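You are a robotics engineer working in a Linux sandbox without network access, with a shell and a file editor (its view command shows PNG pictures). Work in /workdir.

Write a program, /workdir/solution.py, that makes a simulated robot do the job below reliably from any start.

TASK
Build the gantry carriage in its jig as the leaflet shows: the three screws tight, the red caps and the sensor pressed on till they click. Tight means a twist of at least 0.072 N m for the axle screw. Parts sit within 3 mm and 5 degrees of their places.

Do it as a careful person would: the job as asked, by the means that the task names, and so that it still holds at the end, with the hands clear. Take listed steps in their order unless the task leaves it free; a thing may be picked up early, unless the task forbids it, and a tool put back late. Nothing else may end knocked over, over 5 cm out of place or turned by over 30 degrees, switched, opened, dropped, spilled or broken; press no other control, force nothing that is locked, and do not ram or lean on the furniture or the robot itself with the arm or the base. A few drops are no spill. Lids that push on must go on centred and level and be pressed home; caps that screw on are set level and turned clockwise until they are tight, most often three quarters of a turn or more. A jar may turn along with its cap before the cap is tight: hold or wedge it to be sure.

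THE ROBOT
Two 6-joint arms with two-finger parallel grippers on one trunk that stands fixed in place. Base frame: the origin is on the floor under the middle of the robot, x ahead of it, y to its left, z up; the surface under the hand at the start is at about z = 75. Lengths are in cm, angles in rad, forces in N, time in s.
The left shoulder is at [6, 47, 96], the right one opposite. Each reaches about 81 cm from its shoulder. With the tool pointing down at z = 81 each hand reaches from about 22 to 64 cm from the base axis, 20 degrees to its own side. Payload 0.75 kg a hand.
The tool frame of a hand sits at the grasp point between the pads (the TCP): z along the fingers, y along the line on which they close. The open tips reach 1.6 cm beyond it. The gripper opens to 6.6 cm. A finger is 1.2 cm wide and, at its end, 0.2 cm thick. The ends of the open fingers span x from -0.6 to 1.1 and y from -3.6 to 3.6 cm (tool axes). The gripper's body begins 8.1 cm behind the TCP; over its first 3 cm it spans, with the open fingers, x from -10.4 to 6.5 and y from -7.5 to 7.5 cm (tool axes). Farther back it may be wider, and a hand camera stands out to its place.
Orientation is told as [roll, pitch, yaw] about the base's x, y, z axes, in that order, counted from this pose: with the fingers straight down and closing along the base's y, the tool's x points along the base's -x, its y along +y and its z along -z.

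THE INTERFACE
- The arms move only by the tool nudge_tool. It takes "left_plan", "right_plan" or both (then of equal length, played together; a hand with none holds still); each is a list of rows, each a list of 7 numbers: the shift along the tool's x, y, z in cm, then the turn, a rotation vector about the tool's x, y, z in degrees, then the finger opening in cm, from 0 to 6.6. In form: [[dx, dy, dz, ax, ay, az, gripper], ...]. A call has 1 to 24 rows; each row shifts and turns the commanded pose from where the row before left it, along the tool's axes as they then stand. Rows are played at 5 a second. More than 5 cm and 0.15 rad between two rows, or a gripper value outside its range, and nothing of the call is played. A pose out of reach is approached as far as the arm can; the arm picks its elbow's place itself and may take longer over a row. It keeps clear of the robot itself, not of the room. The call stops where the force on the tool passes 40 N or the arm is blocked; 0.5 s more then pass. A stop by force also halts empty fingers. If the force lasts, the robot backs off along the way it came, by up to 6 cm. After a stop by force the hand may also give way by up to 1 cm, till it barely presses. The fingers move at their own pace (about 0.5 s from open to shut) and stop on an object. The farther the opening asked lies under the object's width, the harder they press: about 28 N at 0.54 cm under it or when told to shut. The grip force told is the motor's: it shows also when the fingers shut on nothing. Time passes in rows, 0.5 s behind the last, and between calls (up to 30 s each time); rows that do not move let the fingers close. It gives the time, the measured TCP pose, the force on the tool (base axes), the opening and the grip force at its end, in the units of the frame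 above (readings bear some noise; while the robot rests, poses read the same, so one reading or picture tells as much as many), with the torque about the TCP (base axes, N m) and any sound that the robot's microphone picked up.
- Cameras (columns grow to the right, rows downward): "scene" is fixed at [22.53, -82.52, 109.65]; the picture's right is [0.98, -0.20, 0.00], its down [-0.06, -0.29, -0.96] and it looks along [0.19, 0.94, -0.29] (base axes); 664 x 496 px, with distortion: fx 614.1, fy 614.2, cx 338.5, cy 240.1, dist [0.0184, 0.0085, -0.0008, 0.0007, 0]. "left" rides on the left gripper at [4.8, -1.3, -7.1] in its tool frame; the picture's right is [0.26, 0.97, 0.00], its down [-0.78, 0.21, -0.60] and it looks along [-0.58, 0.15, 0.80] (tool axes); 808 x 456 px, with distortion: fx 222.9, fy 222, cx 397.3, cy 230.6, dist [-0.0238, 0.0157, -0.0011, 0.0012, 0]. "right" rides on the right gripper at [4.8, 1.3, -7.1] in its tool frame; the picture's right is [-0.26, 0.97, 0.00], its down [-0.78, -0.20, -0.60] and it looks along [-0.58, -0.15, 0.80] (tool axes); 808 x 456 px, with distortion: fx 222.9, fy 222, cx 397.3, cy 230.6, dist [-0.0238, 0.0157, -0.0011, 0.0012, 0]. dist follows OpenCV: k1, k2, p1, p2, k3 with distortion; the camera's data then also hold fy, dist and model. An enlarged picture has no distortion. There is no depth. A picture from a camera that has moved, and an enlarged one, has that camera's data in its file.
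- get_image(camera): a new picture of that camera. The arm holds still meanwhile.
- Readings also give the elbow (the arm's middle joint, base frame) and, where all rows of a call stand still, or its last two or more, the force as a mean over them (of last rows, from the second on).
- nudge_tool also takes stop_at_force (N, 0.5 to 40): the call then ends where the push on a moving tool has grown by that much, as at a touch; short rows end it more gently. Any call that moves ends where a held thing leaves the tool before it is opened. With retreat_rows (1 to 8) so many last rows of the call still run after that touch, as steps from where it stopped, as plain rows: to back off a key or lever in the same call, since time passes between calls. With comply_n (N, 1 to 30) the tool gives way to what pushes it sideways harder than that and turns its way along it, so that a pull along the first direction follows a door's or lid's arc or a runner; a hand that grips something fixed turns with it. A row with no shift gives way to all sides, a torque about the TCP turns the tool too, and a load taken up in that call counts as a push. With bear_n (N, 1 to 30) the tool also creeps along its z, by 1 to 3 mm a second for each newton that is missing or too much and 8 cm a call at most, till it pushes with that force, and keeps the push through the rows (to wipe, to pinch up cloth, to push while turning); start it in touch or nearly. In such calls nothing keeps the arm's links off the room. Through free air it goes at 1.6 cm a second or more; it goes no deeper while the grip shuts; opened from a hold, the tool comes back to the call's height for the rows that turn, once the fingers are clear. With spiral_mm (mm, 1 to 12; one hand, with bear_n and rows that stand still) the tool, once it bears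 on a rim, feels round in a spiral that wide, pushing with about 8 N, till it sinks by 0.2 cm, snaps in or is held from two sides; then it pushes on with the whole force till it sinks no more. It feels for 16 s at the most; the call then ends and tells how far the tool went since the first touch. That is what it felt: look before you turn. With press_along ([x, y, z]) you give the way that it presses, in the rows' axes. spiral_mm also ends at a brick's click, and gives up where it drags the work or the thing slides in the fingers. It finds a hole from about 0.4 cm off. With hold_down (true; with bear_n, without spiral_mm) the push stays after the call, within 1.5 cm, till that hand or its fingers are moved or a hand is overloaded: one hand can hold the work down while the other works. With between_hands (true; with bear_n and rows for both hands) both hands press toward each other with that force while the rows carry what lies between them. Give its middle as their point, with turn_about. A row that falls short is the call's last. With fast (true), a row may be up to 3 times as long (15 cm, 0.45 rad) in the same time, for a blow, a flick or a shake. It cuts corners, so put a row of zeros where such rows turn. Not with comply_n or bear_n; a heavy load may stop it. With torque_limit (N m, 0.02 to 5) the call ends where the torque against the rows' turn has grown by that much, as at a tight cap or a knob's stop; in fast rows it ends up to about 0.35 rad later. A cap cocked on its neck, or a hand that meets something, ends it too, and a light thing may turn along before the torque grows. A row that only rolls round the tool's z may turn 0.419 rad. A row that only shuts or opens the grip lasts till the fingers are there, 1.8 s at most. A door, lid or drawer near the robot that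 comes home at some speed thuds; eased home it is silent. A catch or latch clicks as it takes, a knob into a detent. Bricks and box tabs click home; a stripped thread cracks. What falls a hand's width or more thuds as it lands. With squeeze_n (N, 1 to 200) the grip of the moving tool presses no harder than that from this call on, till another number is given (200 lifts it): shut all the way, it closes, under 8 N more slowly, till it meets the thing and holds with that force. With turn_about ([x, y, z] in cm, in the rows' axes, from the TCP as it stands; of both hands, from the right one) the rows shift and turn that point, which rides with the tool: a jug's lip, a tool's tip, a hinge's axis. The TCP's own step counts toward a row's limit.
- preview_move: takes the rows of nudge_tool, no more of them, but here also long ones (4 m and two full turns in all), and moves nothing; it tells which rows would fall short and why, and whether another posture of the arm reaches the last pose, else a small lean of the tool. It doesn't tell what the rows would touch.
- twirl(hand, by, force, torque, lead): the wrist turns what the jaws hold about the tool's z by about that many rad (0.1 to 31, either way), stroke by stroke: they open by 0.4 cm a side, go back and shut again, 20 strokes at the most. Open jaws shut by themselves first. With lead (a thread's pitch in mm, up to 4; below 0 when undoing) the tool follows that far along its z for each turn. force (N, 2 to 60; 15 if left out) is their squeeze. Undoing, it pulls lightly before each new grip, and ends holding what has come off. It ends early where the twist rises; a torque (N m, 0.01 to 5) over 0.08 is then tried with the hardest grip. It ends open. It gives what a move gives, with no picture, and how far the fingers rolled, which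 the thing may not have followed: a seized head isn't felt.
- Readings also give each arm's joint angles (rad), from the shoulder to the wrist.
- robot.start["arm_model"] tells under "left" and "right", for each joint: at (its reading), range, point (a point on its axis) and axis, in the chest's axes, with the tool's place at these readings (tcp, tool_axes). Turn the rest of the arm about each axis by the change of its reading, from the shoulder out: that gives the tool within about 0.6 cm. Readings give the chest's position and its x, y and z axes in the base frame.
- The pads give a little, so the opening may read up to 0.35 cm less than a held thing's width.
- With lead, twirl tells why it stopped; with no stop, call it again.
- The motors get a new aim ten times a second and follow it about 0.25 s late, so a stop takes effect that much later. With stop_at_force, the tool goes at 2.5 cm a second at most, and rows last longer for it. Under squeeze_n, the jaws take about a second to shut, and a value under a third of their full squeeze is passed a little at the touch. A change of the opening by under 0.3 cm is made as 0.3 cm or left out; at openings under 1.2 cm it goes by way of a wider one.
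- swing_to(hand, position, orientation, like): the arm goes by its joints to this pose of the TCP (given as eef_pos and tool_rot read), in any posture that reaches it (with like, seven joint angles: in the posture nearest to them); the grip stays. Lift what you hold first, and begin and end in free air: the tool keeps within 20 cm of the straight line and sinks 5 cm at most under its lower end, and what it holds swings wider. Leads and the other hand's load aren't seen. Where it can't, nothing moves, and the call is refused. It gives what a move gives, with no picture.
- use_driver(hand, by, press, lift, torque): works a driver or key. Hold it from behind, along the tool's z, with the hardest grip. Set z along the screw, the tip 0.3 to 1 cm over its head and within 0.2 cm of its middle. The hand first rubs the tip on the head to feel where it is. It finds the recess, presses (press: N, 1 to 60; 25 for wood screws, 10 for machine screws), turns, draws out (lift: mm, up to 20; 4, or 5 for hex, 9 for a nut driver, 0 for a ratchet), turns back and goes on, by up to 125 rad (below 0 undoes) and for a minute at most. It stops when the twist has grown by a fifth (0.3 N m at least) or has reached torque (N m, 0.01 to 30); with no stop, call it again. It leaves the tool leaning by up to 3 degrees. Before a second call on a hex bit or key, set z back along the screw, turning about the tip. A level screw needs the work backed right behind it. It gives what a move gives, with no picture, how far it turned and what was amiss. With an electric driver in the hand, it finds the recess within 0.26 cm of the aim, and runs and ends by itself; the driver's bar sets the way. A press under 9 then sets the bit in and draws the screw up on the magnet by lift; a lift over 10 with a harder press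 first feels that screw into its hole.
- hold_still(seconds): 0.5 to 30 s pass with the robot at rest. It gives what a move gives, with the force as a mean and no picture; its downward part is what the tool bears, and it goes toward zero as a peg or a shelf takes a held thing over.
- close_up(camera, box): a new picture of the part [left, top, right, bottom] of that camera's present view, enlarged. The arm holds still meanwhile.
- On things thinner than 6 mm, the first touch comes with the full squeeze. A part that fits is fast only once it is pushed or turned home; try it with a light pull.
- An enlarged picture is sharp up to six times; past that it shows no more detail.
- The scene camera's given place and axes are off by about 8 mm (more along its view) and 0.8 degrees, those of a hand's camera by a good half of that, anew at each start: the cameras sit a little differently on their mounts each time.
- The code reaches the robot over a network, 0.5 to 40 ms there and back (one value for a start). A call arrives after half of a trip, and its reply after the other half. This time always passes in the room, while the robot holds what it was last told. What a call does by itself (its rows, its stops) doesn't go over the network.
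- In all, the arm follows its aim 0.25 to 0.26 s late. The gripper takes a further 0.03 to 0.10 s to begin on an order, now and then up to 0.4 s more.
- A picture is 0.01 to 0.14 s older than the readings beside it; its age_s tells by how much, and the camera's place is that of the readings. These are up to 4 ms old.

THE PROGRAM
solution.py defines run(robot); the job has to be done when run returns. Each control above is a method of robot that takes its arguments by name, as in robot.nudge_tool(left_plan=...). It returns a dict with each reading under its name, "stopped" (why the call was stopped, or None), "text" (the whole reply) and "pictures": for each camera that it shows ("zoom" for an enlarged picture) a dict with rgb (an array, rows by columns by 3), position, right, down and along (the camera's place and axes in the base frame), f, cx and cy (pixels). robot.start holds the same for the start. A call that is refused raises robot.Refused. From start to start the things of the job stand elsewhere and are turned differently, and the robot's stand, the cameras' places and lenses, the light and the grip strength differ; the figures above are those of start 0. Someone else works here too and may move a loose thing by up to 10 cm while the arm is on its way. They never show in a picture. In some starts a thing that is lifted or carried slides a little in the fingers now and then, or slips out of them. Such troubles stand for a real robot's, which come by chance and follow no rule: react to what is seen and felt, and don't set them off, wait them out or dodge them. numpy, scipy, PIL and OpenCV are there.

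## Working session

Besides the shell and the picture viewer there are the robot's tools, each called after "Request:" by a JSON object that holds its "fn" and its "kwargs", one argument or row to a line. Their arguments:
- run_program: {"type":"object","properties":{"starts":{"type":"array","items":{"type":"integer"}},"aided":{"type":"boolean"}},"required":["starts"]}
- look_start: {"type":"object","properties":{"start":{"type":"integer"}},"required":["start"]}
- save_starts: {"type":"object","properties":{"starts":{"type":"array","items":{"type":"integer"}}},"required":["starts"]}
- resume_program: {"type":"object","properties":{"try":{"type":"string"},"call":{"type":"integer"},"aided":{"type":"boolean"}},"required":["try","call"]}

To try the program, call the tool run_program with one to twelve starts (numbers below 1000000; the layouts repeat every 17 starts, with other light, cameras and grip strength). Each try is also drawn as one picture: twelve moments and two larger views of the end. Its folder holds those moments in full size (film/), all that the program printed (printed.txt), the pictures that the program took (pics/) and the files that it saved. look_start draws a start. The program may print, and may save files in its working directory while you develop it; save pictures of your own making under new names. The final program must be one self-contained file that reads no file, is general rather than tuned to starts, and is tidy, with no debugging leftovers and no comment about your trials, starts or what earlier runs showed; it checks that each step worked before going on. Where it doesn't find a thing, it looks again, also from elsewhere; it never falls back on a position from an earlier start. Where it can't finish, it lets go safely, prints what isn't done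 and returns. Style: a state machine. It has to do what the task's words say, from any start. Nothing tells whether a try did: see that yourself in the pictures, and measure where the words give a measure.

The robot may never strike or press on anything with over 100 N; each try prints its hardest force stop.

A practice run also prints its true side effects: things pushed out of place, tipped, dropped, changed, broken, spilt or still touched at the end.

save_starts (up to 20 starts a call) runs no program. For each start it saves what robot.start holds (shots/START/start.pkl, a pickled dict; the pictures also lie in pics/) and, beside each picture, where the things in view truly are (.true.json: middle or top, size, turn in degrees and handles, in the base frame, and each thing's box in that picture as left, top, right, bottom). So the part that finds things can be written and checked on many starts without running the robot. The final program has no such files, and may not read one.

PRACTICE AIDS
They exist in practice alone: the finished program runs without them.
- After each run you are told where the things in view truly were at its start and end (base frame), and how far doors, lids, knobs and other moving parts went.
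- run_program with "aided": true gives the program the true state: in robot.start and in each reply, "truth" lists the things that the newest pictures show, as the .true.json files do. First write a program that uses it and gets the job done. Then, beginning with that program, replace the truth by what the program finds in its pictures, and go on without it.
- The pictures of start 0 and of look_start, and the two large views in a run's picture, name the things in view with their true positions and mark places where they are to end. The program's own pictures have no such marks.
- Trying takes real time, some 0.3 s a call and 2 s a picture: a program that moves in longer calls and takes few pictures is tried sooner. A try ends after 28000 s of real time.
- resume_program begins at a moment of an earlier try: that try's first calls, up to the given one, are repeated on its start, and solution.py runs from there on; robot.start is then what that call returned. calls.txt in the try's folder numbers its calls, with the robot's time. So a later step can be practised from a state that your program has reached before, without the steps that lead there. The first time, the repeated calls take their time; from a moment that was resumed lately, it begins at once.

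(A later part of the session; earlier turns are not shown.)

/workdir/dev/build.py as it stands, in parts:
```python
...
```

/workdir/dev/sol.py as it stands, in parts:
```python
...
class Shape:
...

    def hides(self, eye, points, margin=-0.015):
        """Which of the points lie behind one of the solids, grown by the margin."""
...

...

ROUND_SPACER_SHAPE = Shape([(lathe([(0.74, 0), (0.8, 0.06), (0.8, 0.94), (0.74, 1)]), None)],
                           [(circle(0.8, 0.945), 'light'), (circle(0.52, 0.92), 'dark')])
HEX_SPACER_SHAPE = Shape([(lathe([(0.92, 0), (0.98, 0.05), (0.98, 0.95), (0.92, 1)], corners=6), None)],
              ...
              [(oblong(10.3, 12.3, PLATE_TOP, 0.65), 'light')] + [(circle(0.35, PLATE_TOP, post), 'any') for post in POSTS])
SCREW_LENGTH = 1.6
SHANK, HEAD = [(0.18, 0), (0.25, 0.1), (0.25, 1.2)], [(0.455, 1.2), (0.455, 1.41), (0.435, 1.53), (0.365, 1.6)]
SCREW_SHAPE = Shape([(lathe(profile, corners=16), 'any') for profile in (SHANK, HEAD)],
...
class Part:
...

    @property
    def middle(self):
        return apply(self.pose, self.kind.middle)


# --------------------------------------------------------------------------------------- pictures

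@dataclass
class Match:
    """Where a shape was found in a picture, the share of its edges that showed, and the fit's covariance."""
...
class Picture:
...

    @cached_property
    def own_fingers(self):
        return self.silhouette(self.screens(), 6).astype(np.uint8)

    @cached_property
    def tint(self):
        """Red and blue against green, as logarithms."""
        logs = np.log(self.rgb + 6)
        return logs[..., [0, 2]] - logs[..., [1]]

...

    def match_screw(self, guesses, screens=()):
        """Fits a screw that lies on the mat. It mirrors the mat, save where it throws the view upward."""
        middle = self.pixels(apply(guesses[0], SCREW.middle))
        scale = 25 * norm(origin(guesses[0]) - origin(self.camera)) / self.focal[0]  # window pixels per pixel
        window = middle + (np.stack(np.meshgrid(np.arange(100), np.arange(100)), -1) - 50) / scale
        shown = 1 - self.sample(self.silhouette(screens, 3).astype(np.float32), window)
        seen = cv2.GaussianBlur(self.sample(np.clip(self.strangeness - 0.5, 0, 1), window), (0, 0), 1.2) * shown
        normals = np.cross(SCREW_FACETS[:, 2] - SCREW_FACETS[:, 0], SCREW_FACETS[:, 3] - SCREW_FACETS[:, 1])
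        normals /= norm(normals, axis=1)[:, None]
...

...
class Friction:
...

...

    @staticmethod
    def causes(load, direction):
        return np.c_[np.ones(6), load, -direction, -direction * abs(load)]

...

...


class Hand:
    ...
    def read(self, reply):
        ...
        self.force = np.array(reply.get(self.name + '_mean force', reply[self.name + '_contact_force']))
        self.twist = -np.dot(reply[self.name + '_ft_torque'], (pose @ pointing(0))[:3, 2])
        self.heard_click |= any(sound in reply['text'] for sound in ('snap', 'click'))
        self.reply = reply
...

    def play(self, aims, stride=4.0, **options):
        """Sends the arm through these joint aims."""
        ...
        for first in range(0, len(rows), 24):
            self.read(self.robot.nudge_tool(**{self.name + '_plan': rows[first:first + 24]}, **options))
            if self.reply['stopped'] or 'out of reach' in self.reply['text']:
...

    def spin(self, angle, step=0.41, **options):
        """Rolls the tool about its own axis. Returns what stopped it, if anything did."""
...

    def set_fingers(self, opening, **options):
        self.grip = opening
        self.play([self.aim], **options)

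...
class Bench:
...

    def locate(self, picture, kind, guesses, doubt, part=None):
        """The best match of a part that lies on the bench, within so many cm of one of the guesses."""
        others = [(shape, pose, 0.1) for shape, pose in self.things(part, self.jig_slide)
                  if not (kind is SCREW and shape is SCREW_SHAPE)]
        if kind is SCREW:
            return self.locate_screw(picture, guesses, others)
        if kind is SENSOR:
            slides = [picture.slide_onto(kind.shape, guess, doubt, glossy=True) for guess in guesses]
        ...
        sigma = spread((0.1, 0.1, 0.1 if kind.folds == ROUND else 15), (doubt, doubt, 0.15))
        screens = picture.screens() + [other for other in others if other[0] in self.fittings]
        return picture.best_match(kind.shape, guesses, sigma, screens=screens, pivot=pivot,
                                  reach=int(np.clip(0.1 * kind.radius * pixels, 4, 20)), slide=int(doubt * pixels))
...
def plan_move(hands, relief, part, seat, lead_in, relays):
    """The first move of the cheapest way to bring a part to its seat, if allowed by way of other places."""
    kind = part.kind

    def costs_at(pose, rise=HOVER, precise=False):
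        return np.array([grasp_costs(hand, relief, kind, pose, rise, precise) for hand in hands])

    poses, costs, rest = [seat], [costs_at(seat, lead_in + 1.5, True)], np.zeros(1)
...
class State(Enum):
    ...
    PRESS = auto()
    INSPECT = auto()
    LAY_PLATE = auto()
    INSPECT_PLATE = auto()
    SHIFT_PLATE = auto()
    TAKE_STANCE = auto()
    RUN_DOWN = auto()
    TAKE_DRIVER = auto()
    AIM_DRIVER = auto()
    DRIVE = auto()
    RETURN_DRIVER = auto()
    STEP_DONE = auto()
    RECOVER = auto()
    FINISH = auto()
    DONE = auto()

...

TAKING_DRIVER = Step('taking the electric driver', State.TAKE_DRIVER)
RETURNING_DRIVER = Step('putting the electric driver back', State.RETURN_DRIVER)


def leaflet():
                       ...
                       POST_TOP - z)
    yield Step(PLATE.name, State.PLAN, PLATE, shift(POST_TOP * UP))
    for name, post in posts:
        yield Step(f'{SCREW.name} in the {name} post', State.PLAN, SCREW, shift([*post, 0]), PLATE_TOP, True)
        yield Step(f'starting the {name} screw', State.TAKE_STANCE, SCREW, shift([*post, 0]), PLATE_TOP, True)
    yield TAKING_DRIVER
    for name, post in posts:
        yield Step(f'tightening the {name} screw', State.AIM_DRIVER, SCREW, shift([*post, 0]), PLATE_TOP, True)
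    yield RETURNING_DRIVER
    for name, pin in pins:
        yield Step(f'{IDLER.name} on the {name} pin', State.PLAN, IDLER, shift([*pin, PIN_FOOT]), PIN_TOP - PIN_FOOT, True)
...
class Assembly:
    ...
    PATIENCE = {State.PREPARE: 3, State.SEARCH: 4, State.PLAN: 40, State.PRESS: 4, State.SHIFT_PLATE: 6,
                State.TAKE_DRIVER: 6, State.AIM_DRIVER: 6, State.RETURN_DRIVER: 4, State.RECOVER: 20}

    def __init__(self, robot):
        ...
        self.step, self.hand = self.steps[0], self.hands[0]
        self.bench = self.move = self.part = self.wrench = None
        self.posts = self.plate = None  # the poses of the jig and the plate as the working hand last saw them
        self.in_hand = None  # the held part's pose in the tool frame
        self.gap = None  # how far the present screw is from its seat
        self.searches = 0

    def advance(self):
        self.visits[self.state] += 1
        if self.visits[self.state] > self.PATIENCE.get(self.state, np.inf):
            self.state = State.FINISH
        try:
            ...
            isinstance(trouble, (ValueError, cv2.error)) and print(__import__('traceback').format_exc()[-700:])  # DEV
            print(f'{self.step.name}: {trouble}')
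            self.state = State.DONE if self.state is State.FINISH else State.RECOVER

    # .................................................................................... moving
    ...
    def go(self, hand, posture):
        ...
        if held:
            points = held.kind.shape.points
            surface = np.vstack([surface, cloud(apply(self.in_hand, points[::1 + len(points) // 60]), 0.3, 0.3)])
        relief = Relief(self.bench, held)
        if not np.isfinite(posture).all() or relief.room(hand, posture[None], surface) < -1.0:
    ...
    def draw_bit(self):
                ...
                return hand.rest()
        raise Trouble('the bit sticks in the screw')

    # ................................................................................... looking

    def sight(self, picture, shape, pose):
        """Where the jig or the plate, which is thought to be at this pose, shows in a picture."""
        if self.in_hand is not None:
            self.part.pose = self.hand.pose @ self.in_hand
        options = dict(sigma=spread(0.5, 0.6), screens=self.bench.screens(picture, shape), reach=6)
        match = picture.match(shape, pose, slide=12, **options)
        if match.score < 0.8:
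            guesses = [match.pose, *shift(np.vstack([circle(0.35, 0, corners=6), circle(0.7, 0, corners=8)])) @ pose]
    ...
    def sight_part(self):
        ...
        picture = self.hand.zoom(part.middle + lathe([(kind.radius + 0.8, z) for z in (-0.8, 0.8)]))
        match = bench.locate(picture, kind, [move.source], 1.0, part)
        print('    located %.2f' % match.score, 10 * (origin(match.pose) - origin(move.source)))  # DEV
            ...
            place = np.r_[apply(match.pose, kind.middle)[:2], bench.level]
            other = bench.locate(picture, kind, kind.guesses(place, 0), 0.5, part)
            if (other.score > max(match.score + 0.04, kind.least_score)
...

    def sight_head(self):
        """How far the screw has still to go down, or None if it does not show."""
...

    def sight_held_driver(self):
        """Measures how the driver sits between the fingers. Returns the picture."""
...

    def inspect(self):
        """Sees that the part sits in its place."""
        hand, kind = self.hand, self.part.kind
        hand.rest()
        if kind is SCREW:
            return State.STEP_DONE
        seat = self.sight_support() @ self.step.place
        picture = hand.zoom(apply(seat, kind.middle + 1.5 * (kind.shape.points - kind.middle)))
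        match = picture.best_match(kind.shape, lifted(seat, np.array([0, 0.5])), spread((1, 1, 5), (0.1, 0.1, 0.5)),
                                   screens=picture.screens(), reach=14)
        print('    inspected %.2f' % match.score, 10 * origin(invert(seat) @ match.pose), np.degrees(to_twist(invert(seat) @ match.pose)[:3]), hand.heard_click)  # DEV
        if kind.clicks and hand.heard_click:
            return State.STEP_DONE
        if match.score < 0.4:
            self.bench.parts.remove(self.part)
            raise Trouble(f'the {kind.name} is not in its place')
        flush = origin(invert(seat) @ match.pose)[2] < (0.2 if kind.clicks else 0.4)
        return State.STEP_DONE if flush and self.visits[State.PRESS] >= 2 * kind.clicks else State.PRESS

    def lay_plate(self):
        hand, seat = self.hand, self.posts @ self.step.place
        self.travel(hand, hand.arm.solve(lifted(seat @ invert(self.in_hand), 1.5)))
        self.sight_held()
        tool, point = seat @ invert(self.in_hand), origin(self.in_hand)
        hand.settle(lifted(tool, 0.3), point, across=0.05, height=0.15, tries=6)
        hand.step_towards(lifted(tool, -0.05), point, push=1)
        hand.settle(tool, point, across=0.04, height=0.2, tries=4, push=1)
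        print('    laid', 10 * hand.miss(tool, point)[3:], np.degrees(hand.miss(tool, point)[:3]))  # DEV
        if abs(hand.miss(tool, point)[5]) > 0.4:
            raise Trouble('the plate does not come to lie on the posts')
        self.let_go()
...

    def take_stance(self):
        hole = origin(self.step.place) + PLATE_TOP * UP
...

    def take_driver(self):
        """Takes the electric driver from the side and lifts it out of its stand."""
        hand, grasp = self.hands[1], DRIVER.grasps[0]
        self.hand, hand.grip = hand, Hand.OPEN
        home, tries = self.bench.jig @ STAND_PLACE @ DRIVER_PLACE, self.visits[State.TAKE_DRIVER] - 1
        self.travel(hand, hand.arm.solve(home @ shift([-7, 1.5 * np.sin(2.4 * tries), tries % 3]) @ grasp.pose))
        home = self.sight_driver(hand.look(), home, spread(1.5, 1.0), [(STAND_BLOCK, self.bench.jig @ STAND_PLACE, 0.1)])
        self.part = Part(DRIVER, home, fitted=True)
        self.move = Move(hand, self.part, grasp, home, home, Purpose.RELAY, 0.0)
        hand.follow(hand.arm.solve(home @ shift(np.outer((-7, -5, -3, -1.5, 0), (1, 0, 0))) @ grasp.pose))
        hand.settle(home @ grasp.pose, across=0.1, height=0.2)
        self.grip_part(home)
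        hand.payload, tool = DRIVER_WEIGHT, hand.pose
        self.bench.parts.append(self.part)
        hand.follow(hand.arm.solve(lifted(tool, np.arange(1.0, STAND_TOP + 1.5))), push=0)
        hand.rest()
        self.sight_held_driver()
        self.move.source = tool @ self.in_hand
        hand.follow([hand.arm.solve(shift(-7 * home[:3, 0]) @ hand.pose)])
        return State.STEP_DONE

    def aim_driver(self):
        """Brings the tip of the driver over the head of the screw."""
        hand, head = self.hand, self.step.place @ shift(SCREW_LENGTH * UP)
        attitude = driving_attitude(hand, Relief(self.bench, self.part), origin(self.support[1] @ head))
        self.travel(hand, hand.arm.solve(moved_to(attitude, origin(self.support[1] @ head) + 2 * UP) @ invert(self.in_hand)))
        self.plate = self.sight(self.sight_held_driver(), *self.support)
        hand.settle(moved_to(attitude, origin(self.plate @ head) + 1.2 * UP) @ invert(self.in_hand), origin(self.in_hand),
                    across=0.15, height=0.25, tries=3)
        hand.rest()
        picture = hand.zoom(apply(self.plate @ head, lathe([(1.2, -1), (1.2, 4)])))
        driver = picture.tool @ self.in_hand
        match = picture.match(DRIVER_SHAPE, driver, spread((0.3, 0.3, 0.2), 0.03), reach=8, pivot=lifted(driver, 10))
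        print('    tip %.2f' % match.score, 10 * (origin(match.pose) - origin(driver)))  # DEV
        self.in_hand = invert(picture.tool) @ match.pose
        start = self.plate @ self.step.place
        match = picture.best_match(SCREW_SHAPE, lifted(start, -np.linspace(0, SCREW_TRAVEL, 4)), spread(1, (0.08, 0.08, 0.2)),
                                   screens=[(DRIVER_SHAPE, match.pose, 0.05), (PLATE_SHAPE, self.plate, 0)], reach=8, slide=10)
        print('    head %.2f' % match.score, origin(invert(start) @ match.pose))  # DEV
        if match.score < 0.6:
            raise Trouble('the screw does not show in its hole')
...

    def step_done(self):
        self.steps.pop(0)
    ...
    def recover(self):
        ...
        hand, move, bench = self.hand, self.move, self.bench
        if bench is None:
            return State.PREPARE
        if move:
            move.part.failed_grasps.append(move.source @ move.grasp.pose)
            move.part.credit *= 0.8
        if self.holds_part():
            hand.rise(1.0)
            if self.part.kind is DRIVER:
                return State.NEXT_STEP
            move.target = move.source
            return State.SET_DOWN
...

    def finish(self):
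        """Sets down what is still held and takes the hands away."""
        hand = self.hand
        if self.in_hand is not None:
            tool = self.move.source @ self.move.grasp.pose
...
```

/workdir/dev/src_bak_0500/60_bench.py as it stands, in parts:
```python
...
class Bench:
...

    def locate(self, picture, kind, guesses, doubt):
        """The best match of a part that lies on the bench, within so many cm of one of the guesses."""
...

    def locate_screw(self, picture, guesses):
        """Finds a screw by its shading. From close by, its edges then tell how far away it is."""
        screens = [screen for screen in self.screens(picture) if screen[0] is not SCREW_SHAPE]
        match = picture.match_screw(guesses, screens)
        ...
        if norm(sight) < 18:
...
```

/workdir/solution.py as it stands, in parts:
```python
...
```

View /workdir/v/a.png

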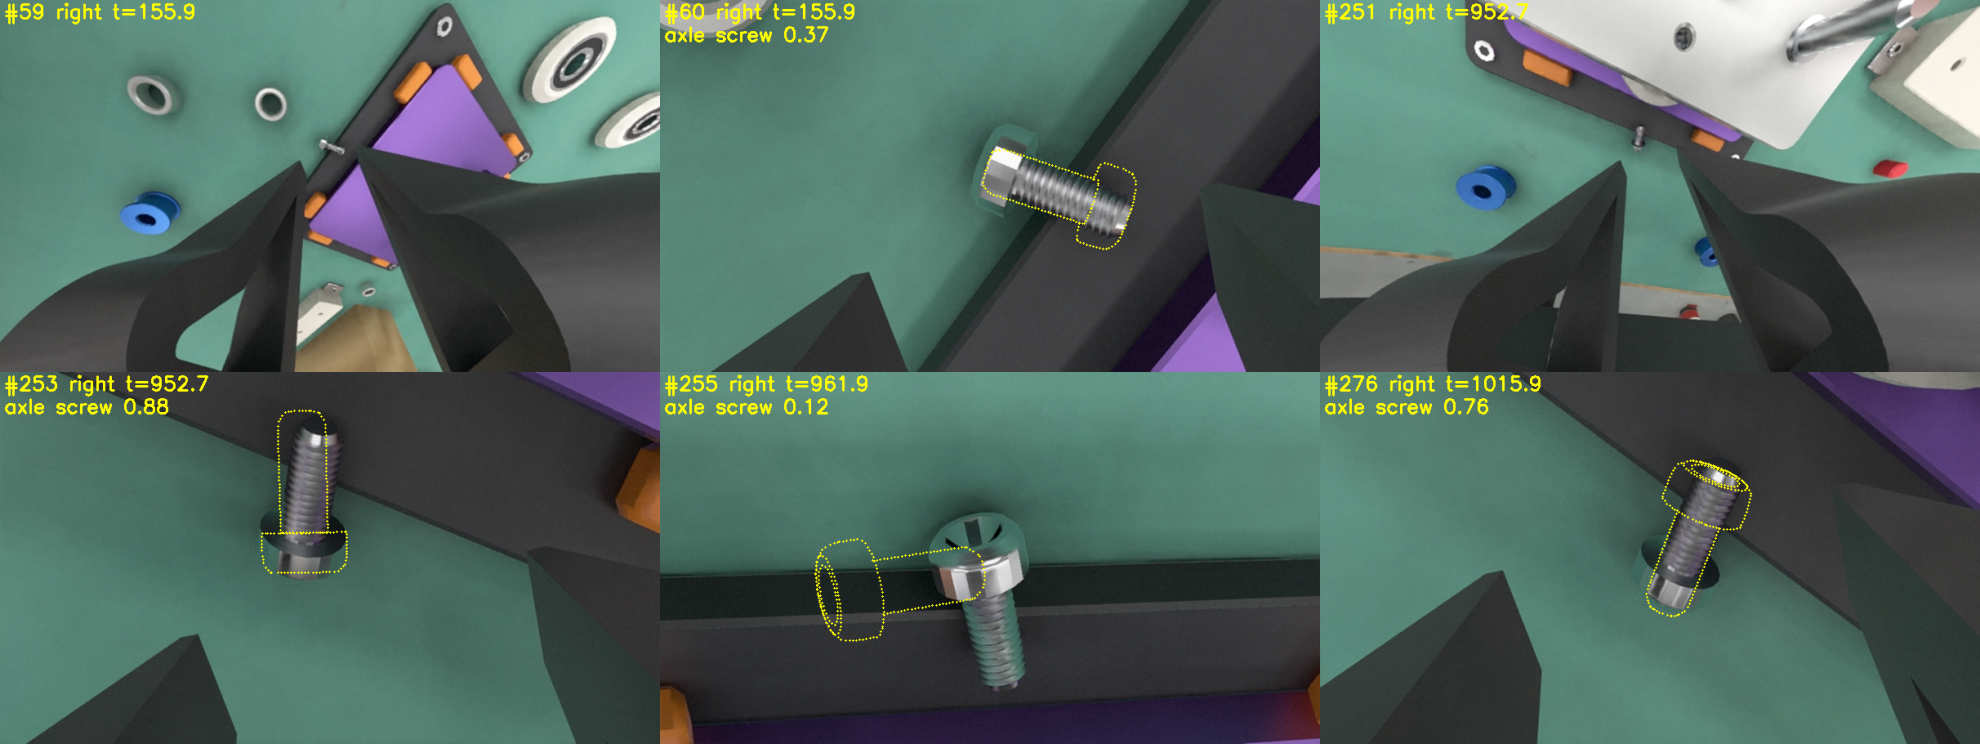

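```bash
cd /workdir; grep -h -E '^[a-z].*: ' runs/05[0-3]_*/log.txt runs/060_*/log.txt | sed -E 's/^[^:]*: //; s/[0-9]+/N/g' | cut -c1-110 | sort | uniq -c | sort -rn; grep -n -E 'left the tool;.*one$|slipped' runs/05[0-3]_*/log.txt runs/060_*/log.txt | cut -c1-170
```

```text
     27 the plate cannot be seen on the posts
     17 the right hand cannot get there
     11 the axle screw was not gripped
      9 the screw does not get tight
      7 the left arm was stopped: stopped in row N (left hand): the held thing left the tool; the commanded pose is no
      5 the screw does not show in its hole
      3 the right arm was stopped: stopped in row N (right hand): the force on the tool passed its limit at N N (the r
      3 the left hand could not be calibrated on the jig
      2 the screw does not go in
      2 the left arm was stopped: stopped in row N (left hand): the force on the tool passed its limit at N N (the rea
      2 the carriage cannot be made out
      2 the axle screw does not sit between the fingers
      1 the tool plate has slipped out of the fingers
      1 the tool plate does not sit between the fingers
      1 the round spacer does not sit between the fingers
      1 the right arm was stopped: stopped in row N (right hand): the held thing left the tool; the commanded pose is 
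      1 the idler cap was not gripped
      1 the guide wheel does not sit between the fingers
      1 the clutch does not click
runs/050_start125/log.txt:454:tool plate: the left arm was stopped: stopped in row 4 (left hand): the held thing left the tool; the commanded pose is now the measured one
runs/050_start134/log.txt:444:tool plate: the tool plate has slipped out of the fingers
runs/053_start142/log.txt:1317:tightening the rear left screw: the left arm was stopped: stopped in row 1 (left hand): the held thing left the tool; the commanded pose is
runs/053_start142/log.txt:1390:tightening the rear left screw: the left arm was stopped: stopped in row 1 (left hand): the held thing left the tool; the commanded pose is
runs/053_start142/log.txt:1503:tightening the rear left screw: the left arm was stopped: stopped in row 1 (left hand): the held thing left the tool; the commanded pose is
runs/053_start142/log.txt:1773:tightening the rear left screw: the left arm was stopped: stopped in row 1 (left hand): the held thing left the tool; the commanded pose is
runs/053_start142/log.txt:1920:tightening the rear left screw: the left arm was stopped: stopped in row 1 (left hand): the held thing left the tool; the commanded pose is
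runs/053_start149/log.txt:611:starting the rear left screw: the right arm was stopped: stopped in row 1 (right hand): the held thing left the tool; the commanded pose is 
runs/060_start160/log.txt:121:tool plate: the left arm was stopped: stopped in row 7 (left hand): the held thing left the tool; the commanded pose is now the measured one
```

```bash
cd /workdir; grep -n -B14 'screw was not gripped' runs/053_start1{40,42,45,49,50}/log.txt runs/060_start162/log.txt | grep -E 'move|located|felt|gripped|pic|edges' | cut -c11-170
```

```text
tart140/log.txt-578-    edges 0.65 [ 1.1  -0.01  0.48]
tart140/log.txt-579-    located 0.88 [0.73 0.62 0.48]
tart140/log.txt-580-    edges 0.63 [3.36 1.8  2.24]
tart140/log.txt-585-    felt 0.23 [-1.9  -0.43 -2.33]
tart140/log.txt-591-    gripped 0.0 [ 0.29 -0.47  2.14]
tart140/log.txt:592:axle screw in the rear left post: the axle screw was not gripped
tart142/log.txt-97-      pic #59
tart142/log.txt-98-    edges 0.65 [ 0.02 -0.09  0.17]
tart142/log.txt-99-    located 0.98 [-0.39 -0.51  0.17]
tart142/log.txt-107-    felt 0.18 [ 0.48  0.42 -1.76]
tart142/log.txt-110-    gripped 0.0 [-1.18  0.08  3.63]
tart142/log.txt:111:laying the parts ready: the axle screw was not gripped
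tart142/log.txt-666-      pic #209
tart142/log.txt-667-    edges 0.54 [ 0.85 -0.29 -1.98]
tart142/log.txt-668-    located 0.85 [-0.53  0.29  0.  ]
tart142/log.txt-669-    edges 0.54 [ 0.76 -0.19 -1.99]
tart142/log.txt-674-    felt 0.42 [ 0.76  0.81 -4.18]
tart142/log.txt-679-    gripped 0.0 [-2.04 -0.6   0.37]
tart142/log.txt:680:axle screw in the rear left post: the axle screw was not gripped
tart145/log.txt-981-      pic #296
tart145/log.txt-982-    edges 0.72 [-0.38  0.43 -0.42]
tart145/log.txt-983-    located 0.96 [ 0.37 -0.11 -0.42]
tart145/log.txt-985-      pic #297
tart145/log.txt-986-    edges 0.72 [ 0.17 -0.05  0.43]
tart145/log.txt-987-    located 0.95 [-0.35 -0.37  0.43]
tart145/log.txt-991-    felt 0.37 [-1.3  -0.9  -3.67]
tart145/log.txt-994-    gripped 0.0 [-3.33  0.2   0.05]
tart145/log.txt:995:axle screw in the front post: the axle screw was not gripped
tart149/log.txt-475-    located 0.93 [ 1.04 -0.06 -0.03]
tart149/log.txt-477-      pic #137
tart149/log.txt-478-    edges 0.74 [ 0.23  2.43 -0.58]
tart149/log.txt-479-    located 0.85 [ 0.58  1.92 -0.58]
tart149/log.txt-480-    edges 0.72 [ 0.25  2.72 -0.59]
tart149/log.txt-485-    felt 0.10 [-1.16  1.24 -1.02]
tart149/log.txt-488-    gripped 0.0 [-0.66  0.61 -0.23]
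tart149/log.txt:489:axle screw in the rear left post: the axle screw was not gripped
tart150/log.txt-619-    edges 0.93 [0.58 0.26 0.78]
tart150/log.txt-626-    felt 0.17 [ 0.01  0.96 -1.74]
tart150/log.txt-632-    gripped 0.0 [-1.03 -0.26 -0.35]
tart150/log.txt:633:axle screw in the rear left post: the axle screw was not gripped
tart162/log.txt-168-    edges 0.71 [ 0.69 -0.28  0.18]
tart162/log.txt-175-    felt 0.02 [-1.52 -0.77 -0.22]
tart162/log.txt-181-    gripped 0.0 [-4.73  0.65 -2.26]
tart162/log.txt:182:axle screw in the rear left post: the axle screw was not gripped
tart162/log.txt-292-      pic #84
tart162/log.txt-293-    edges 0.63 [ 0.28 -0.38 -0.48]
tart162/log.txt-294-    located 0.93 [ 0.12 -0.47 -0.48]
tart162/log.txt-300-    felt -0.00 [ 0.33 -1.28  0.04]
tart162/log.txt-303-    gripped 0.3 [0.15 0.57 1.88]
tart162/log.txt:304:axle screw in the front post: the axle screw was not gripped
```

```bash
cd /workdir; grep -h -E '^    (head|tip|ends|drawn|driver|attitude)' runs/060_start15[46]/log.txt | cut -c1-120 | head -70; cat dev/ed.py
```

```text
    driver 0.99 [-1.35 -1.9  -1.32] [-0.03 -0.5   0.12]
    driver 0.89 [-0.87 -1.19  0.27] [-0.45  0.23 -0.26]
    attitude -60 1.0812400749937725 [ 72.51  48.74  71.73 -94.93  81.69 -59.18]
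    driver 0.95 [0.03 0.05 0.03] [ 0.01 -0.01 -0.07]
    tip 0.82 [-1.2  -0.04  0.12]
    head 0.88 [-0.09 -0.01 -0.05]
    ends at -0.92 True
    drawn 2.019572193556229 [-0.1 -0.5 -8.8]
    attitude -60 1.0473986902731323 [ 69.61  39.17  91.12 -94.5   84.71 -49.49]
    driver 0.95 [ 0.22  0.14 -0.03] [ 0.05 -0.04  0.26]
    tip 0.87 [-1.32  0.17  0.22]
    head 0.85 [-0.11  0.07  0.03]
    ends at -0.89 True
    drawn 2.164441357461399 [-0.8 -0.7 -8.3]
    attitude -60 1.03299645825573 [ 79.24  37.42  94.69 -94.22  85.35 -47.72]
    driver 0.96 [ 0.57 -0.01 -0.14] [-0.07 -0.13  0.28]
    tip 0.81 [-1.52 -0.19 -0.27]
    head 0.91 [ 0.07 -0.08 -0.06]
    ends at -0.89 True
    drawn 2.1264225917023083 [-1.   0.1 -8.8]
    driver 0.83 [ 1.03  0.21 -0.21] [ 0.07 -0.36  0.18]
    driver 0.99 [ 1.22 -0.05 -0.08] [ 1.11 -0.36  0.26]
    driver 0.99 [-3.03 -1.69 -2.62] [-0.13  0.16 -0.33]
    driver 0.97 [ 0.57 -0.5   0.  ] [-0.23 -0.24 -0.02]
    attitude -40 1.8705798159036526 [  67.58   57.52   53.99 -105.     56.72  -63.98]
    driver 0.89 [-0.08  0.1   0.11] [0.   0.02 0.15]
    tip 0.82 [-0.9  -0.57 -0.26]
    head 0.92 [-0.08 -0.12 -0.07]
    ends at -0.88 True
    drawn 2.3045451918167004 [ 0.6  4.9 -8.2]
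    attitude -55 1.2280073627076882 [ 67.46  54.26  60.59 -97.22  74.81 -64.19]
    driver 0.93 [0.43 0.31 0.46] [ 0.06 -0.13  0.12]
    tip 0.79 [-1.08 -0.26 -0.22]
    head 0.96 [-0.1  -0.03 -0.06]
    ends at -0.85 True
    drawn 2.2342742632918515 [-0.2  0.2 -9.2]
    attitude -55 1.2031261038498733 [ 75.24  52.08  65.   -97.65  75.41 -61.94]
    driver 0.94 [0.87 0.39 0.32] [ 0.09 -0.3   0.1 ]
    tip 0.82 [-0.74 -0.29 -0.29]
    head 0.96 [ 0.   -0.02 -0.07]
    ends at -0.91 True
    drawn 2.0828931605534677 [-0.1 -0.2 -8.2]
    driver 0.94 [-1.5   0.14  0.32] [-0.04  0.61  0.1 ]
    driver 0.99 [ 0.64 -0.15 -0.27] [-0.01 -0.27  0.12]
# tiny patch helper: ed('20', old, new)
import glob
def ed(n,old,new,count=1):
    p=glob.glob(f'/workdir/dev/src/{n}*.py')[0]; s=open(p).read()
    assert old in s,('NOT FOUND',n,old[:70])
    open(p,'w').write(s.replace(old,new,count) if count else s.replace(old,new))
def cut(n,start,end,new):
    p=glob.glob(f'/workdir/dev/src/{n}*.py')[0]; s=open(p).read()
    a=s.index(start); b=s.index(end,a+1) if end else len(s)
    open(p,'w').write(s[:a]+new+s[b:])
```

```bash
cd /workdir/dev; cp -r src src_bak_060; rm src/75_wrench.py; python3 - <<'E'
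from ed import *
# shapes
ed('20',"SCREW_LENGTH = 1.6\n","SCREW_LENGTH, SCREW_TRAVEL = 1.6, 0.5\n")
ed('20',"""    def hides(self, eye,""",'''    @cached_property
    def surface(self):
        """Points on the solids, so close together that no post slips between them."""
        corners = np.vstack([solid[ConvexHull(solid).simplices] for solid in self.solids])
        points = np.linspace(corners, np.roll(corners, 1, 1), 20).reshape(-1, 3)
        points = points[points[:, 2].argsort()]
        return points[np.unique((points / (0.8, 0.8, 2.0)).round(), axis=0, return_index=True)[1]]

    def hides(self, eye,''')
ed('90',"""            points = held.kind.shape.points
            surface = np.vstack([surface, cloud(apply(self.in_hand, points[::1 + len(points) // 60]), 0.3, 0.3)])
""","""            surface = np.vstack([surface, cloud(apply(self.in_hand, held.kind.shape.surface), 0.5, 0.4)])
""")
# hand
cut('40',"    def spin(self","    def set_fingers","")
ed('40',"""        self.twist = -np.dot(reply[self.name + '_ft_torque'], (pose @ pointing(0))[:3, 2])\n""","")
ed('40',"def set_fingers(self, opening, **options):","def set_fingers(self, opening):")
ed('40',"self.play([self.aim], **options)","self.play([self.aim])")
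ed('40',"def play(self, aims, stride=4.0, **options):","def play(self, aims, stride=4.0):")
ed('40',"rows[first:first + 24]}, **options))","rows[first:first + 24]}))")
# steps
ed('85',"""    TAKE_STANCE = auto()
    RUN_DOWN = auto()
    TAKE_DRIVER = auto()
""","""    TAKE_DRIVER = auto()
    LIFT_DRIVER = auto()
""")
ed('85',"    INSPECT = auto()\n","    INSPECT = auto()\n    LOOK_AGAIN = auto()\n")
ed('85',"    RECOVER = auto()\n","    RECOVER = auto()\n    RECOVER_DRIVER = auto()\n")
ed('85',"""        yield Step(f'starting the {name} screw', State.TAKE_STANCE, SCREW, shift([*post, 0]), PLATE_TOP, True)\n""","")
ed('85',"""TAKING_DRIVER = Step('taking the electric driver', State.TAKE_DRIVER)
RETURNING_DRIVER = Step('putting the electric driver back', State.RETURN_DRIVER)
""","""LAYING_PLATE = Step(PLATE.name, State.PLAN, PLATE, shift(POST_TOP * UP))
TAKING_DRIVER = Step('taking the electric driver', State.TAKE_DRIVER, DRIVER)
""")
ed('85',"    yield Step(PLATE.name, State.PLAN, PLATE, shift(POST_TOP * UP))\n","    yield LAYING_PLATE\n")
ed('85',"State.AIM_DRIVER, SCREW, shift([*post, 0]), PLATE_TOP, True)","State.AIM_DRIVER, DRIVER, shift([*post, 0]), on_plate=True)")
ed('85',"    yield RETURNING_DRIVER\n","    yield Step('putting the electric driver back', State.RETURN_DRIVER, DRIVER)\n")
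# assembly
ed('90',"""                State.TAKE_DRIVER: 6, State.AIM_DRIVER: 6, State.RETURN_DRIVER: 4, State.RECOVER: 20}
""","""                State.TAKE_DRIVER: 6, State.LIFT_DRIVER: 8, State.AIM_DRIVER: 10, State.RETURN_DRIVER: 4, State.RECOVER: 20}
    MOST_TROUBLES = 80
""")
ed('90',"self.bench = self.move = self.part = self.wrench = None","self.bench = self.move = self.part = None")
ed('90',"""        self.gap = None  # how far the present screw is from its seat
        self.searches = 0
""","""        self.searches = self.troubles = 0
""")
ed('90',"""        if self.visits[self.state] > self.PATIENCE.get(self.state, np.inf):
""","""        if self.visits[self.state] > self.PATIENCE.get(self.state, np.inf) or self.troubles > self.MOST_TROUBLES:
""")
ed('90',"""            print(f'{self.step.name}: {trouble}')
""","""            print(f'{self.step.name}: {trouble}')
            self.troubles += 1
""")
ed('90','''    @property
    def support(self):
        """The shape and pose of what the present step's part goes onto."""
        if self.step.on_plate:
            return PLATE_SHAPE, next(part.pose for part in self.bench.parts if part.kind is PLATE and part.fitted)
        return JIG, self.bench.jig
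''','''    @property
    def laid_plate(self):
        return next(part for part in self.bench.parts if part.kind is PLATE and part.fitted)

    @property
    def support(self):
        """The shape and pose of what the present step's part goes onto."""
        return (PLATE_SHAPE, self.laid_plate.pose) if self.step.on_plate else (JIG, self.bench.jig)
''')
ed('90',"""        raise Trouble('the bit sticks in the screw')
""",'''        raise Trouble('the bit sticks in the screw')

    def release_driver(self):
        """Opens the fingers and draws the hand straight back from the driver."""
        hand = self.hand
        hand.payload, hand.grip, self.in_hand, self.move = 0.0, Hand.OPEN, None, None
        self.bench.parts = [part for part in self.bench.parts if part.kind is not DRIVER]
        hand.rest()
        hand.follow(hand.arm.solve(hand.pose @ shift(np.outer((-1.5, -3, -5, -7), UP))))
        hand.rest()
''')
cut('90',"    def sight_head(self):","    @staticmethod\n    def sight_driver",'''    def sight_screw(self, picture, screens):
        """The match of the present step's screw in its hole, loose or run down."""
        loose = self.plate @ self.step.place
        match = picture.best_match(SCREW_SHAPE, lifted(loose, -np.linspace(0, SCREW_TRAVEL, 4)), spread(1, (0.08, 0.08, 0.2)),
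                                   screens=[*screens, (PLATE_SHAPE, self.plate, 0)], reach=8, slide=10)
        print('    head %.2f' % match.score, origin(invert(loose) @ match.pose))  # DEV
        return match

''')
ed('90','''    def sight_held_driver(self):''','''    def sight_standing_driver(self):
        stand = self.bench.jig @ STAND_PLACE
        return self.sight_driver(self.hand.look(), stand @ DRIVER_PLACE, spread(1.5, 1.0), [(STAND_BLOCK, stand, 0.1)])

    def sight_held_driver(self):''')
ed('90','''by way of other places."""
        seat = self''','''by way of other places."""
        if self.step.kind is SCREW and self.visits[State.FIT] >= 2:  # the plate may have shifted on the posts
            self.laid_plate.fitted = False
            self.steps.insert(0, LAYING_PLATE)
            return State.NEXT_STEP
        seat = self''')
cut('90',"    def inspect(self):","    def lay_plate",'''    def inspect(self):
        """Sees that the part sits in its place."""
        hand, kind = self.hand, self.part.kind
        hand.rest()
        support = self.sight_support()
        seat = support @ self.step.place
        picture = hand.zoom(apply(seat, kind.middle + 1.5 * (kind.shape.points - kind.middle)))
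        if kind is SCREW:
            self.plate = support
            return State.STEP_DONE if self.sight_screw(picture, picture.screens()).score > 0.55 else State.LOOK_AGAIN
        match = picture.best_match(kind.shape, lifted(seat, np.array([0, 0.5])), spread((1, 1, 5), (0.1, 0.1, 0.5)),
                                   screens=picture.screens(), reach=14)
        print('    inspected %.2f' % match.score, 10 * origin(invert(seat) @ match.pose), np.degrees(to_twist(invert(seat) @ match.pose)[:3]), hand.heard_click)  # DEV
        if kind.clicks and hand.heard_click:
            return State.STEP_DONE
        if match.score < 0.4:
            return State.LOOK_AGAIN
        flush = origin(invert(seat) @ match.pose)[2] < (0.2 if kind.clicks else 0.4)
        return State.STEP_DONE if flush and self.visits[State.PRESS] >= 2 * kind.clicks else State.PRESS

    def look_again(self):
        """Looks from elsewhere for a part that does not show in its place, and in the end gives it up."""
        hand, middle, looks = self.hand, self.part.middle, self.visits[State.LOOK_AGAIN] % len(JIG_VIEWS)
        if not looks:
            self.bench.parts.remove(self.part)
            raise Trouble(f'the {self.part.kind.name} is not in its place')
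        self.travel(hand, overlooking(hand, middle, middle[2] + 6, JIG_VIEWS[looks - 1]))
        return State.INSPECT

''')
cut('90',"    def take_stance(self):","    def step_done",'''    def take_driver(self):
        """Grips the electric driver from the side."""
        hand, grasp = self.hands[1], DRIVER.grasps[0]
        self.hand, hand.grip = hand, Hand.OPEN
        home, tries = self.bench.jig @ STAND_PLACE @ DRIVER_PLACE, self.visits[State.TAKE_DRIVER] - 1
        self.travel(hand, hand.arm.solve(home @ shift([-7, 1.5 * np.sin(2.4 * tries), tries % 3]) @ grasp.pose))
        home = self.sight_standing_driver()
        self.part = Part(DRIVER, home, fitted=True)
        self.move = Move(hand, self.part, grasp, home, home, Purpose.RELAY, 0.0)
        hand.follow(hand.arm.solve(home @ shift(np.outer((-7, -5, -3, -1.5, 0), (1, 0, 0))) @ grasp.pose))
        hand.settle(home @ grasp.pose, across=0.1, height=0.2)
        self.grip_part(home)
        hand.payload, self.move.source = DRIVER_WEIGHT, hand.pose @ self.in_hand
        self.bench.parts.append(self.part)
        return State.LIFT_DRIVER

    def lift_driver(self):
        """Lifts the driver out of its stand and notes where it stood."""
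        hand, tool = self.hand, self.move.source @ invert(self.in_hand)
        heights = np.arange(1.0, STAND_TOP + 1.5)
        hand.follow(hand.arm.solve(lifted(tool, heights[heights >= min(-hand.miss(tool, TIP)[5], heights[-1])])), push=0)
        hand.rest()
        self.sight_held_driver()
        self.move.source = tool @ self.in_hand
        hand.follow([hand.arm.solve(shift(-7 * self.move.source[:3, 0]) @ hand.pose)])
        return State.STEP_DONE

    def aim_driver(self):
        """Brings the tip of the driver over the head of the screw."""
        hand, head = self.hand, self.step.place @ shift(SCREW_LENGTH * UP)
        attitude = driving_attitude(hand, Relief(self.bench, self.part), origin(self.support[1] @ head))
        self.travel(hand, hand.arm.solve(moved_to(attitude, origin(self.support[1] @ head) + 2 * UP) @ invert(self.in_hand)))
        self.plate = self.sight(self.sight_held_driver(), *self.support)
        hand.settle(moved_to(attitude, origin(self.plate @ head) + 1.2 * UP) @ invert(self.in_hand), origin(self.in_hand),
                    across=0.15, height=0.25, tries=3)
        hand.rest()
        picture = hand.zoom(apply(self.plate @ head, lathe([(1.2, -1), (1.2, 4)])))
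        driver = picture.tool @ self.in_hand
        driver = picture.match(DRIVER_SHAPE, driver, spread((0.3, 0.3, 0.2), 0.03), reach=8, pivot=lifted(driver, 10)).pose
        print('    tip', 10 * (origin(driver) - origin(picture.tool @ self.in_hand)))  # DEV
        self.in_hand = invert(picture.tool) @ driver
        screw = self.sight_screw(picture, [(DRIVER_SHAPE, driver, 0.05)])
        aim = apply(screw.pose, SCREW_LENGTH * UP) if screw.score > 0.6 else origin(self.plate @ head)
        self.move.target = moved_to(attitude, aim + 0.6 * spiral(self.visits[State.DRIVE] - 1))
        return State.DRIVE

    def drive(self):
        """Presses the driver, which starts under pressure, into the head and follows it down until the clutch clicks.

        A click that comes before the screw has gone its whole way counts only when it is heard a second time.
        """
        hand, tip, tool = self.hand, origin(self.in_hand), self.move.target @ invert(self.in_hand)
        hand.settle(lifted(tool, 0.35), tip, across=0.07, height=0.15)
        SCENE(self, 'a', self.move.target)  # DEV
        for height in (-0.05, -0.2):
            hand.step_towards(lifted(tool, height), tip, push=0)
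        SCENE(self, 'b', self.move.target)  # DEV
        hand.heard_click = False
        for push in np.minimum(np.arange(4, 50, 2), 14):
            hand.step_towards(lifted(tool, -hand.miss(tool, tip)[5] - 0.15), tip, push=push)
            if hand.heard_click:
                break
        SCENE(self, 'c', self.move.target)  # DEV
        print('    ends at %.2f' % -hand.miss(tool, tip)[5], hand.heard_click)  # DEV
        run_down = hand.miss(tool, tip)[5] > SCREW_TRAVEL + 0.15
        self.draw_bit()
        SCENE(self, 'd', self.move.target)  # DEV
        if not hand.heard_click:
            raise Trouble('the clutch does not click')
        return State.STEP_DONE if run_down or self.visits[State.DRIVE] > 1 else State.AIM_DRIVER

    def return_driver(self):
        """Feels the driver back into its hole in the stand, lets go and sees that it stands."""
        hand, home = self.hand, self.move.source
        over = lifted(home, STAND_TOP + 1)
        if norm((origin(hand.pose @ self.in_hand) - origin(over))[:2]) > 3:
            self.travel(hand, hand.arm.solve(over @ shift([-7, 0, 0]) @ invert(self.in_hand)))
            hand.follow(hand.arm.solve(over @ shift(np.outer((-4, -2, 0), (1, 0, 0))) @ invert(self.in_hand)))
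        else:
            hand.rise(origin(over - hand.pose @ self.in_hand)[2])
        for attempt in range(12):
            hand.rest()
            self.sight_held_driver()
            tip, tool = origin(self.in_hand), shift(3 * spiral(attempt)) @ home @ invert(self.in_hand)
            hand.settle(lifted(tool, STAND_TOP), tip, across=0.1, height=0.2, tries=4)
            SCENE(self, 'r', lifted(home, STAND_TOP))  # DEV
            for height in STAND_TOP - np.array([0.8, 1.6]):
                hand.step_towards(lifted(tool, height), tip, push=0)
            if -hand.miss(tool, tip)[5] < STAND_TOP - 1.1:
                break
            hand.rise(1.2)
        else:
            raise Trouble('the driver does not go into its stand')
        hand.follow(hand.arm.solve(lifted(tool, np.linspace(STAND_TOP - 2.5, 0.5, 6))), push=0)
        hand.settle(tool, tip, across=0.2, height=0.12, tries=3, push=0)
        if hand.miss(tool, tip)[5] < -1.5:
            raise Trouble('the driver sticks in its stand')
        self.release_driver()
        self.sight_standing_driver()
        return State.STEP_DONE

''')
ed('90',"""        if bench is None:
            return State.PREPARE
""","""        if bench is None:
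            return State.PREPARE
        if self.step.kind is DRIVER:
            return State.RECOVER_DRIVER
""")
ed('90',"""            if self.part.kind is DRIVER:
                return State.NEXT_STEP
""","")
ed('90','''    def finish(self):
        """Sets down what is still held and takes the hands away."""
        hand = self.hand
''','''    def recover_driver(self):
        """Frees the driver after trouble. One that is no longer in the hand is sought in its stand."""
        if self.holds_part():
            self.draw_bit()
            return State.LIFT_DRIVER if self.step is TAKING_DRIVER else State.NEXT_STEP
        if self.steps[0] is not TAKING_DRIVER:
            self.steps.insert(0, TAKING_DRIVER)
        if self.move:
            self.release_driver()
        return State.NEXT_STEP

    def finish(self):
        """Puts back what is still held and takes the hands away."""
        hand = self.hand
        if self.holds_part() and self.part.kind is DRIVER:
            with suppress(Trouble):
                self.return_driver()
''')
ed('90',"""        if self.in_hand is not None:
            tool = self.move.source @ self.move.grasp.pose
            with suppress(Trouble):""","""        if self.holds_part():
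            tool = self.move.source @ self.move.grasp.pose
            with suppress(Trouble):""")
E
python3 build.py; python3 -c "
from sol import *
for k in (*KINDS,DRIVER): print(k.name,len(k.shape.surface))"; grep -n "TIGHT\|Wrench\|RETURNING" sol.py
```

```text
round spacer 9
hexagon spacer 9
guide wheel 50
tool plate 155
axle screw 6
belt idler 18
idler cap 18
home sensor 27
electric driver 188
```

```bash
cd /workdir/dev; python3 - <<'E'
from ed import *
ed('20',"""
ROUND_SPACER_SHAPE =""","""JIG_BASE, JIG_TOP = (Shape([(solid, None) for solid in solids]) for solids in (JIG.solids[:1], JIG.solids[1:]))

ROUND_SPACER_SHAPE =""")
ed('30','''    def match_screw(self, guesses, screens=()):
        """Fits a screw that lies on the mat. It mirrors the mat, save where it throws the view upward."""
''','''    def match_screw(self, guesses, screens, jig):
        """Fits a screw on the mat or the jig's dark base. It mirrors them, save where it throws the view upward."""
''')
ed('30',"""        shown = 1 - self.sample(self.silhouette(screens, 3).astype(np.float32), window)
        seen = cv2.GaussianBlur(self.sample(np.clip(self.strangeness - 0.5, 0, 1), window), (0, 0), 1.2) * shown
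""","""        hidden = self.silhouette([*screens, (JIG_TOP, jig)], 3)
        base = self.silhouette([(JIG_BASE, jig)], int(5 / scale)) & ~hidden
        shine = np.clip(self.strangeness - 0.5, 0, 1)
        if base.any():
            red = self.rgb[base, 0]
            shine[base] *= np.clip(2.5 * (red / (np.median(red) + 1) - 1.25), 0, 1)
        shown = 1 - self.sample(hidden.astype(np.float32), window)
        seen = cv2.GaussianBlur(self.sample(shine, window), (0, 0), 1.2) * shown
""")
ed('60',"""        others = [(shape, pose, 0.1) for shape, pose in self.things(part, self.jig_slide)
                  if not (kind is SCREW and shape is SCREW_SHAPE)]
        if kind is SCREW:
            return self.locate_screw(picture, guesses, others)
""","""        if kind is SCREW:
            return self.locate_screw(picture, guesses)
""")
ed('60',"""        screens = picture.screens() + [other for other in others if other[0] in self.fittings]
""","""        screens = picture.screens() + [(shape, pose, 0.1) for shape, pose in self.fittings.items()]
""")
ed('60',"def locate(self, picture, kind, guesses, doubt, part=None):","def locate(self, picture, kind, guesses, doubt):")
ed('90',"[move.source], 1.0, part)","[move.source], 1.0)")
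ed('90',"kind.guesses(place, 0), 0.5, part)","kind.guesses(place, 0), 0.5)")
ed('60','''    @staticmethod
    def locate_screw(picture, guesses, others):
        """Finds a screw by its shading. From close by, its edges then tell how far away it is."""
        match = picture.match_screw(guesses, picture.screens() + others)
''','''    def locate_screw(self, picture, guesses):
        """Finds a screw by its shading. From close by, its edges then tell how far away it is."""
        (_, jig), *things = self.things(jig_slide=self.jig_slide)
        guesses = [guess for guess in guesses if len(guesses) == 1 or guess[2, 2] > 0  # tip up only on the jig's base
                   or (abs(origin(invert(jig) @ guess)) < JIG_BASE.points.max(0) + 0.6)[:2].all()]
        match = picture.match_screw(guesses, picture.screens() + [thing for thing in things if thing[0] is not SCREW_SHAPE], jig)
''')
E
python3 build.py; cat > t59.py <<'E'
from off import *
import sol
R=Run('053_start146'); B=Bench(R.D['jig']); ims=[]
sol.print=lambda *a:print('      ',*a)
I=[i for i,p in enumerate(R.L) if any(f[0]=='axle screw' and norm(apply(f[1],SCREW.middle)[:2]-[31.7,-9.6])<2.2 and origin(f[1])[2]<77.5 for f in p['fits'])]
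print(I)
for i in I[:18]:
    p=R.pic(i); w=R.pic(max(k for k in range(i) if R.L[k]['data']['f']<300))
    B.jig_slide=shift(w.slide_onto(JIG,B.jig,1.0)[0])
    f=[f for f in R.L[i]['fits'] if f[0]=='axle screw'][0]; place=np.r_[apply(f[1],SCREW.middle)[:2],B.level]
    m=B.locate(p,SCREW,SCREW.guesses(place,0),1.0)
    print(i,'%.2f'%m.score,apply(m.pose,SCREW.middle),m.pose[:3,2],'%.0f'%norm(place-origin(p.camera)),origin(B.jig_slide))
    im=draw(p,SCREW_SHAPE,m.pose); draw(p,JIG,B.jig_slide@B.jig,im,(255,0,0)); cv2.putText(im,'%d %.2f'%(i,m.score),(5,30),0,1,(255,255,0),2); ims.append(im)
mont(ims,cols=4,w=490)
E
python3 t59.py | grep -v edges
```

```text
[24, 60, 62, 64, 66, 73, 102, 104, 106, 108, 113, 139, 141, 195, 253, 255, 257, 260, 262, 264, 266, 271, 276, 280, 283, 288, 311, 318, 343, 345, 351, 377, 384, 411, 413, 416, 418]
24 0.69 [ 31.9  -10.29  75.52] [0.97 0.12 0.21] 41 [ 0.  -0.4  0. ]
60 -0.25 [ 32.21 -10.03  75.52] [0.97 0.09 0.21] 12 [0. 0. 0.]
62 0.97 [31.97 -9.93 75.83] [-0.87 -0.25 -0.42] 12 [0. 0. 0.]
64 -0.26 [32.13 -9.94 75.52] [0.86 0.47 0.21] 12 [0.2 0.  0. ]
66 -0.24 [ 32.09 -10.    75.52] [0.86 0.47 0.21] 12 [ 0.2 -0.2  0. ]
73 0.68 [ 31.83 -10.34  75.52] [0.97 0.12 0.21] 43 [ 0.  -0.4  0. ]
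102 -0.18 [ 32.56 -11.06  75.83] [ 0.01 -0.91 -0.42] 12 [0. 0. 0.]
104 0.95 [31.96 -9.82 75.52] [-0.83 -0.52  0.21] 12 [0. 0. 0.]
106 -0.26 [ 32.21 -10.    75.52] [0.97 0.15 0.21] 12 [0.2 0.  0. ]
108 -0.21 [ 32.79 -11.28  75.52] [-0.03 -0.98  0.21] 12 [0.2 0.  0. ]
113 0.93 [32.02 -9.86 75.83] [-0.87 -0.26 -0.42] 42 [0. 0. 0.]
139 -0.22 [ 33.1  -10.4   75.52] [ 0.75 -0.63  0.21] 12 [0.2 0.  0. ]
141 -0.19 [ 32.97 -11.65  75.52] [-0.61 -0.76  0.21] 12 [0.2 0.  0. ]
195 0.71 [ 31.9  -10.    75.97] [-0.87 -0.25 -0.42] 16 [0.2 0.  0. ]
253 0.90 [ 31.87 -10.02  75.52] [-0.95 -0.21  0.21] 12 [0. 0. 0.]
255 -0.13 [ 32.34 -11.02  75.83] [-0.67 -0.61 -0.42] 11 [0. 0. 0.]
257 0.67 [32.26 -9.89 75.52] [0.93 0.31 0.21] 11 [0. 0. 0.]
260 -0.22 [33.8  -9.83 75.52] [-0.22 -0.95  0.21] 12 [0.2 0.  0. ]
```

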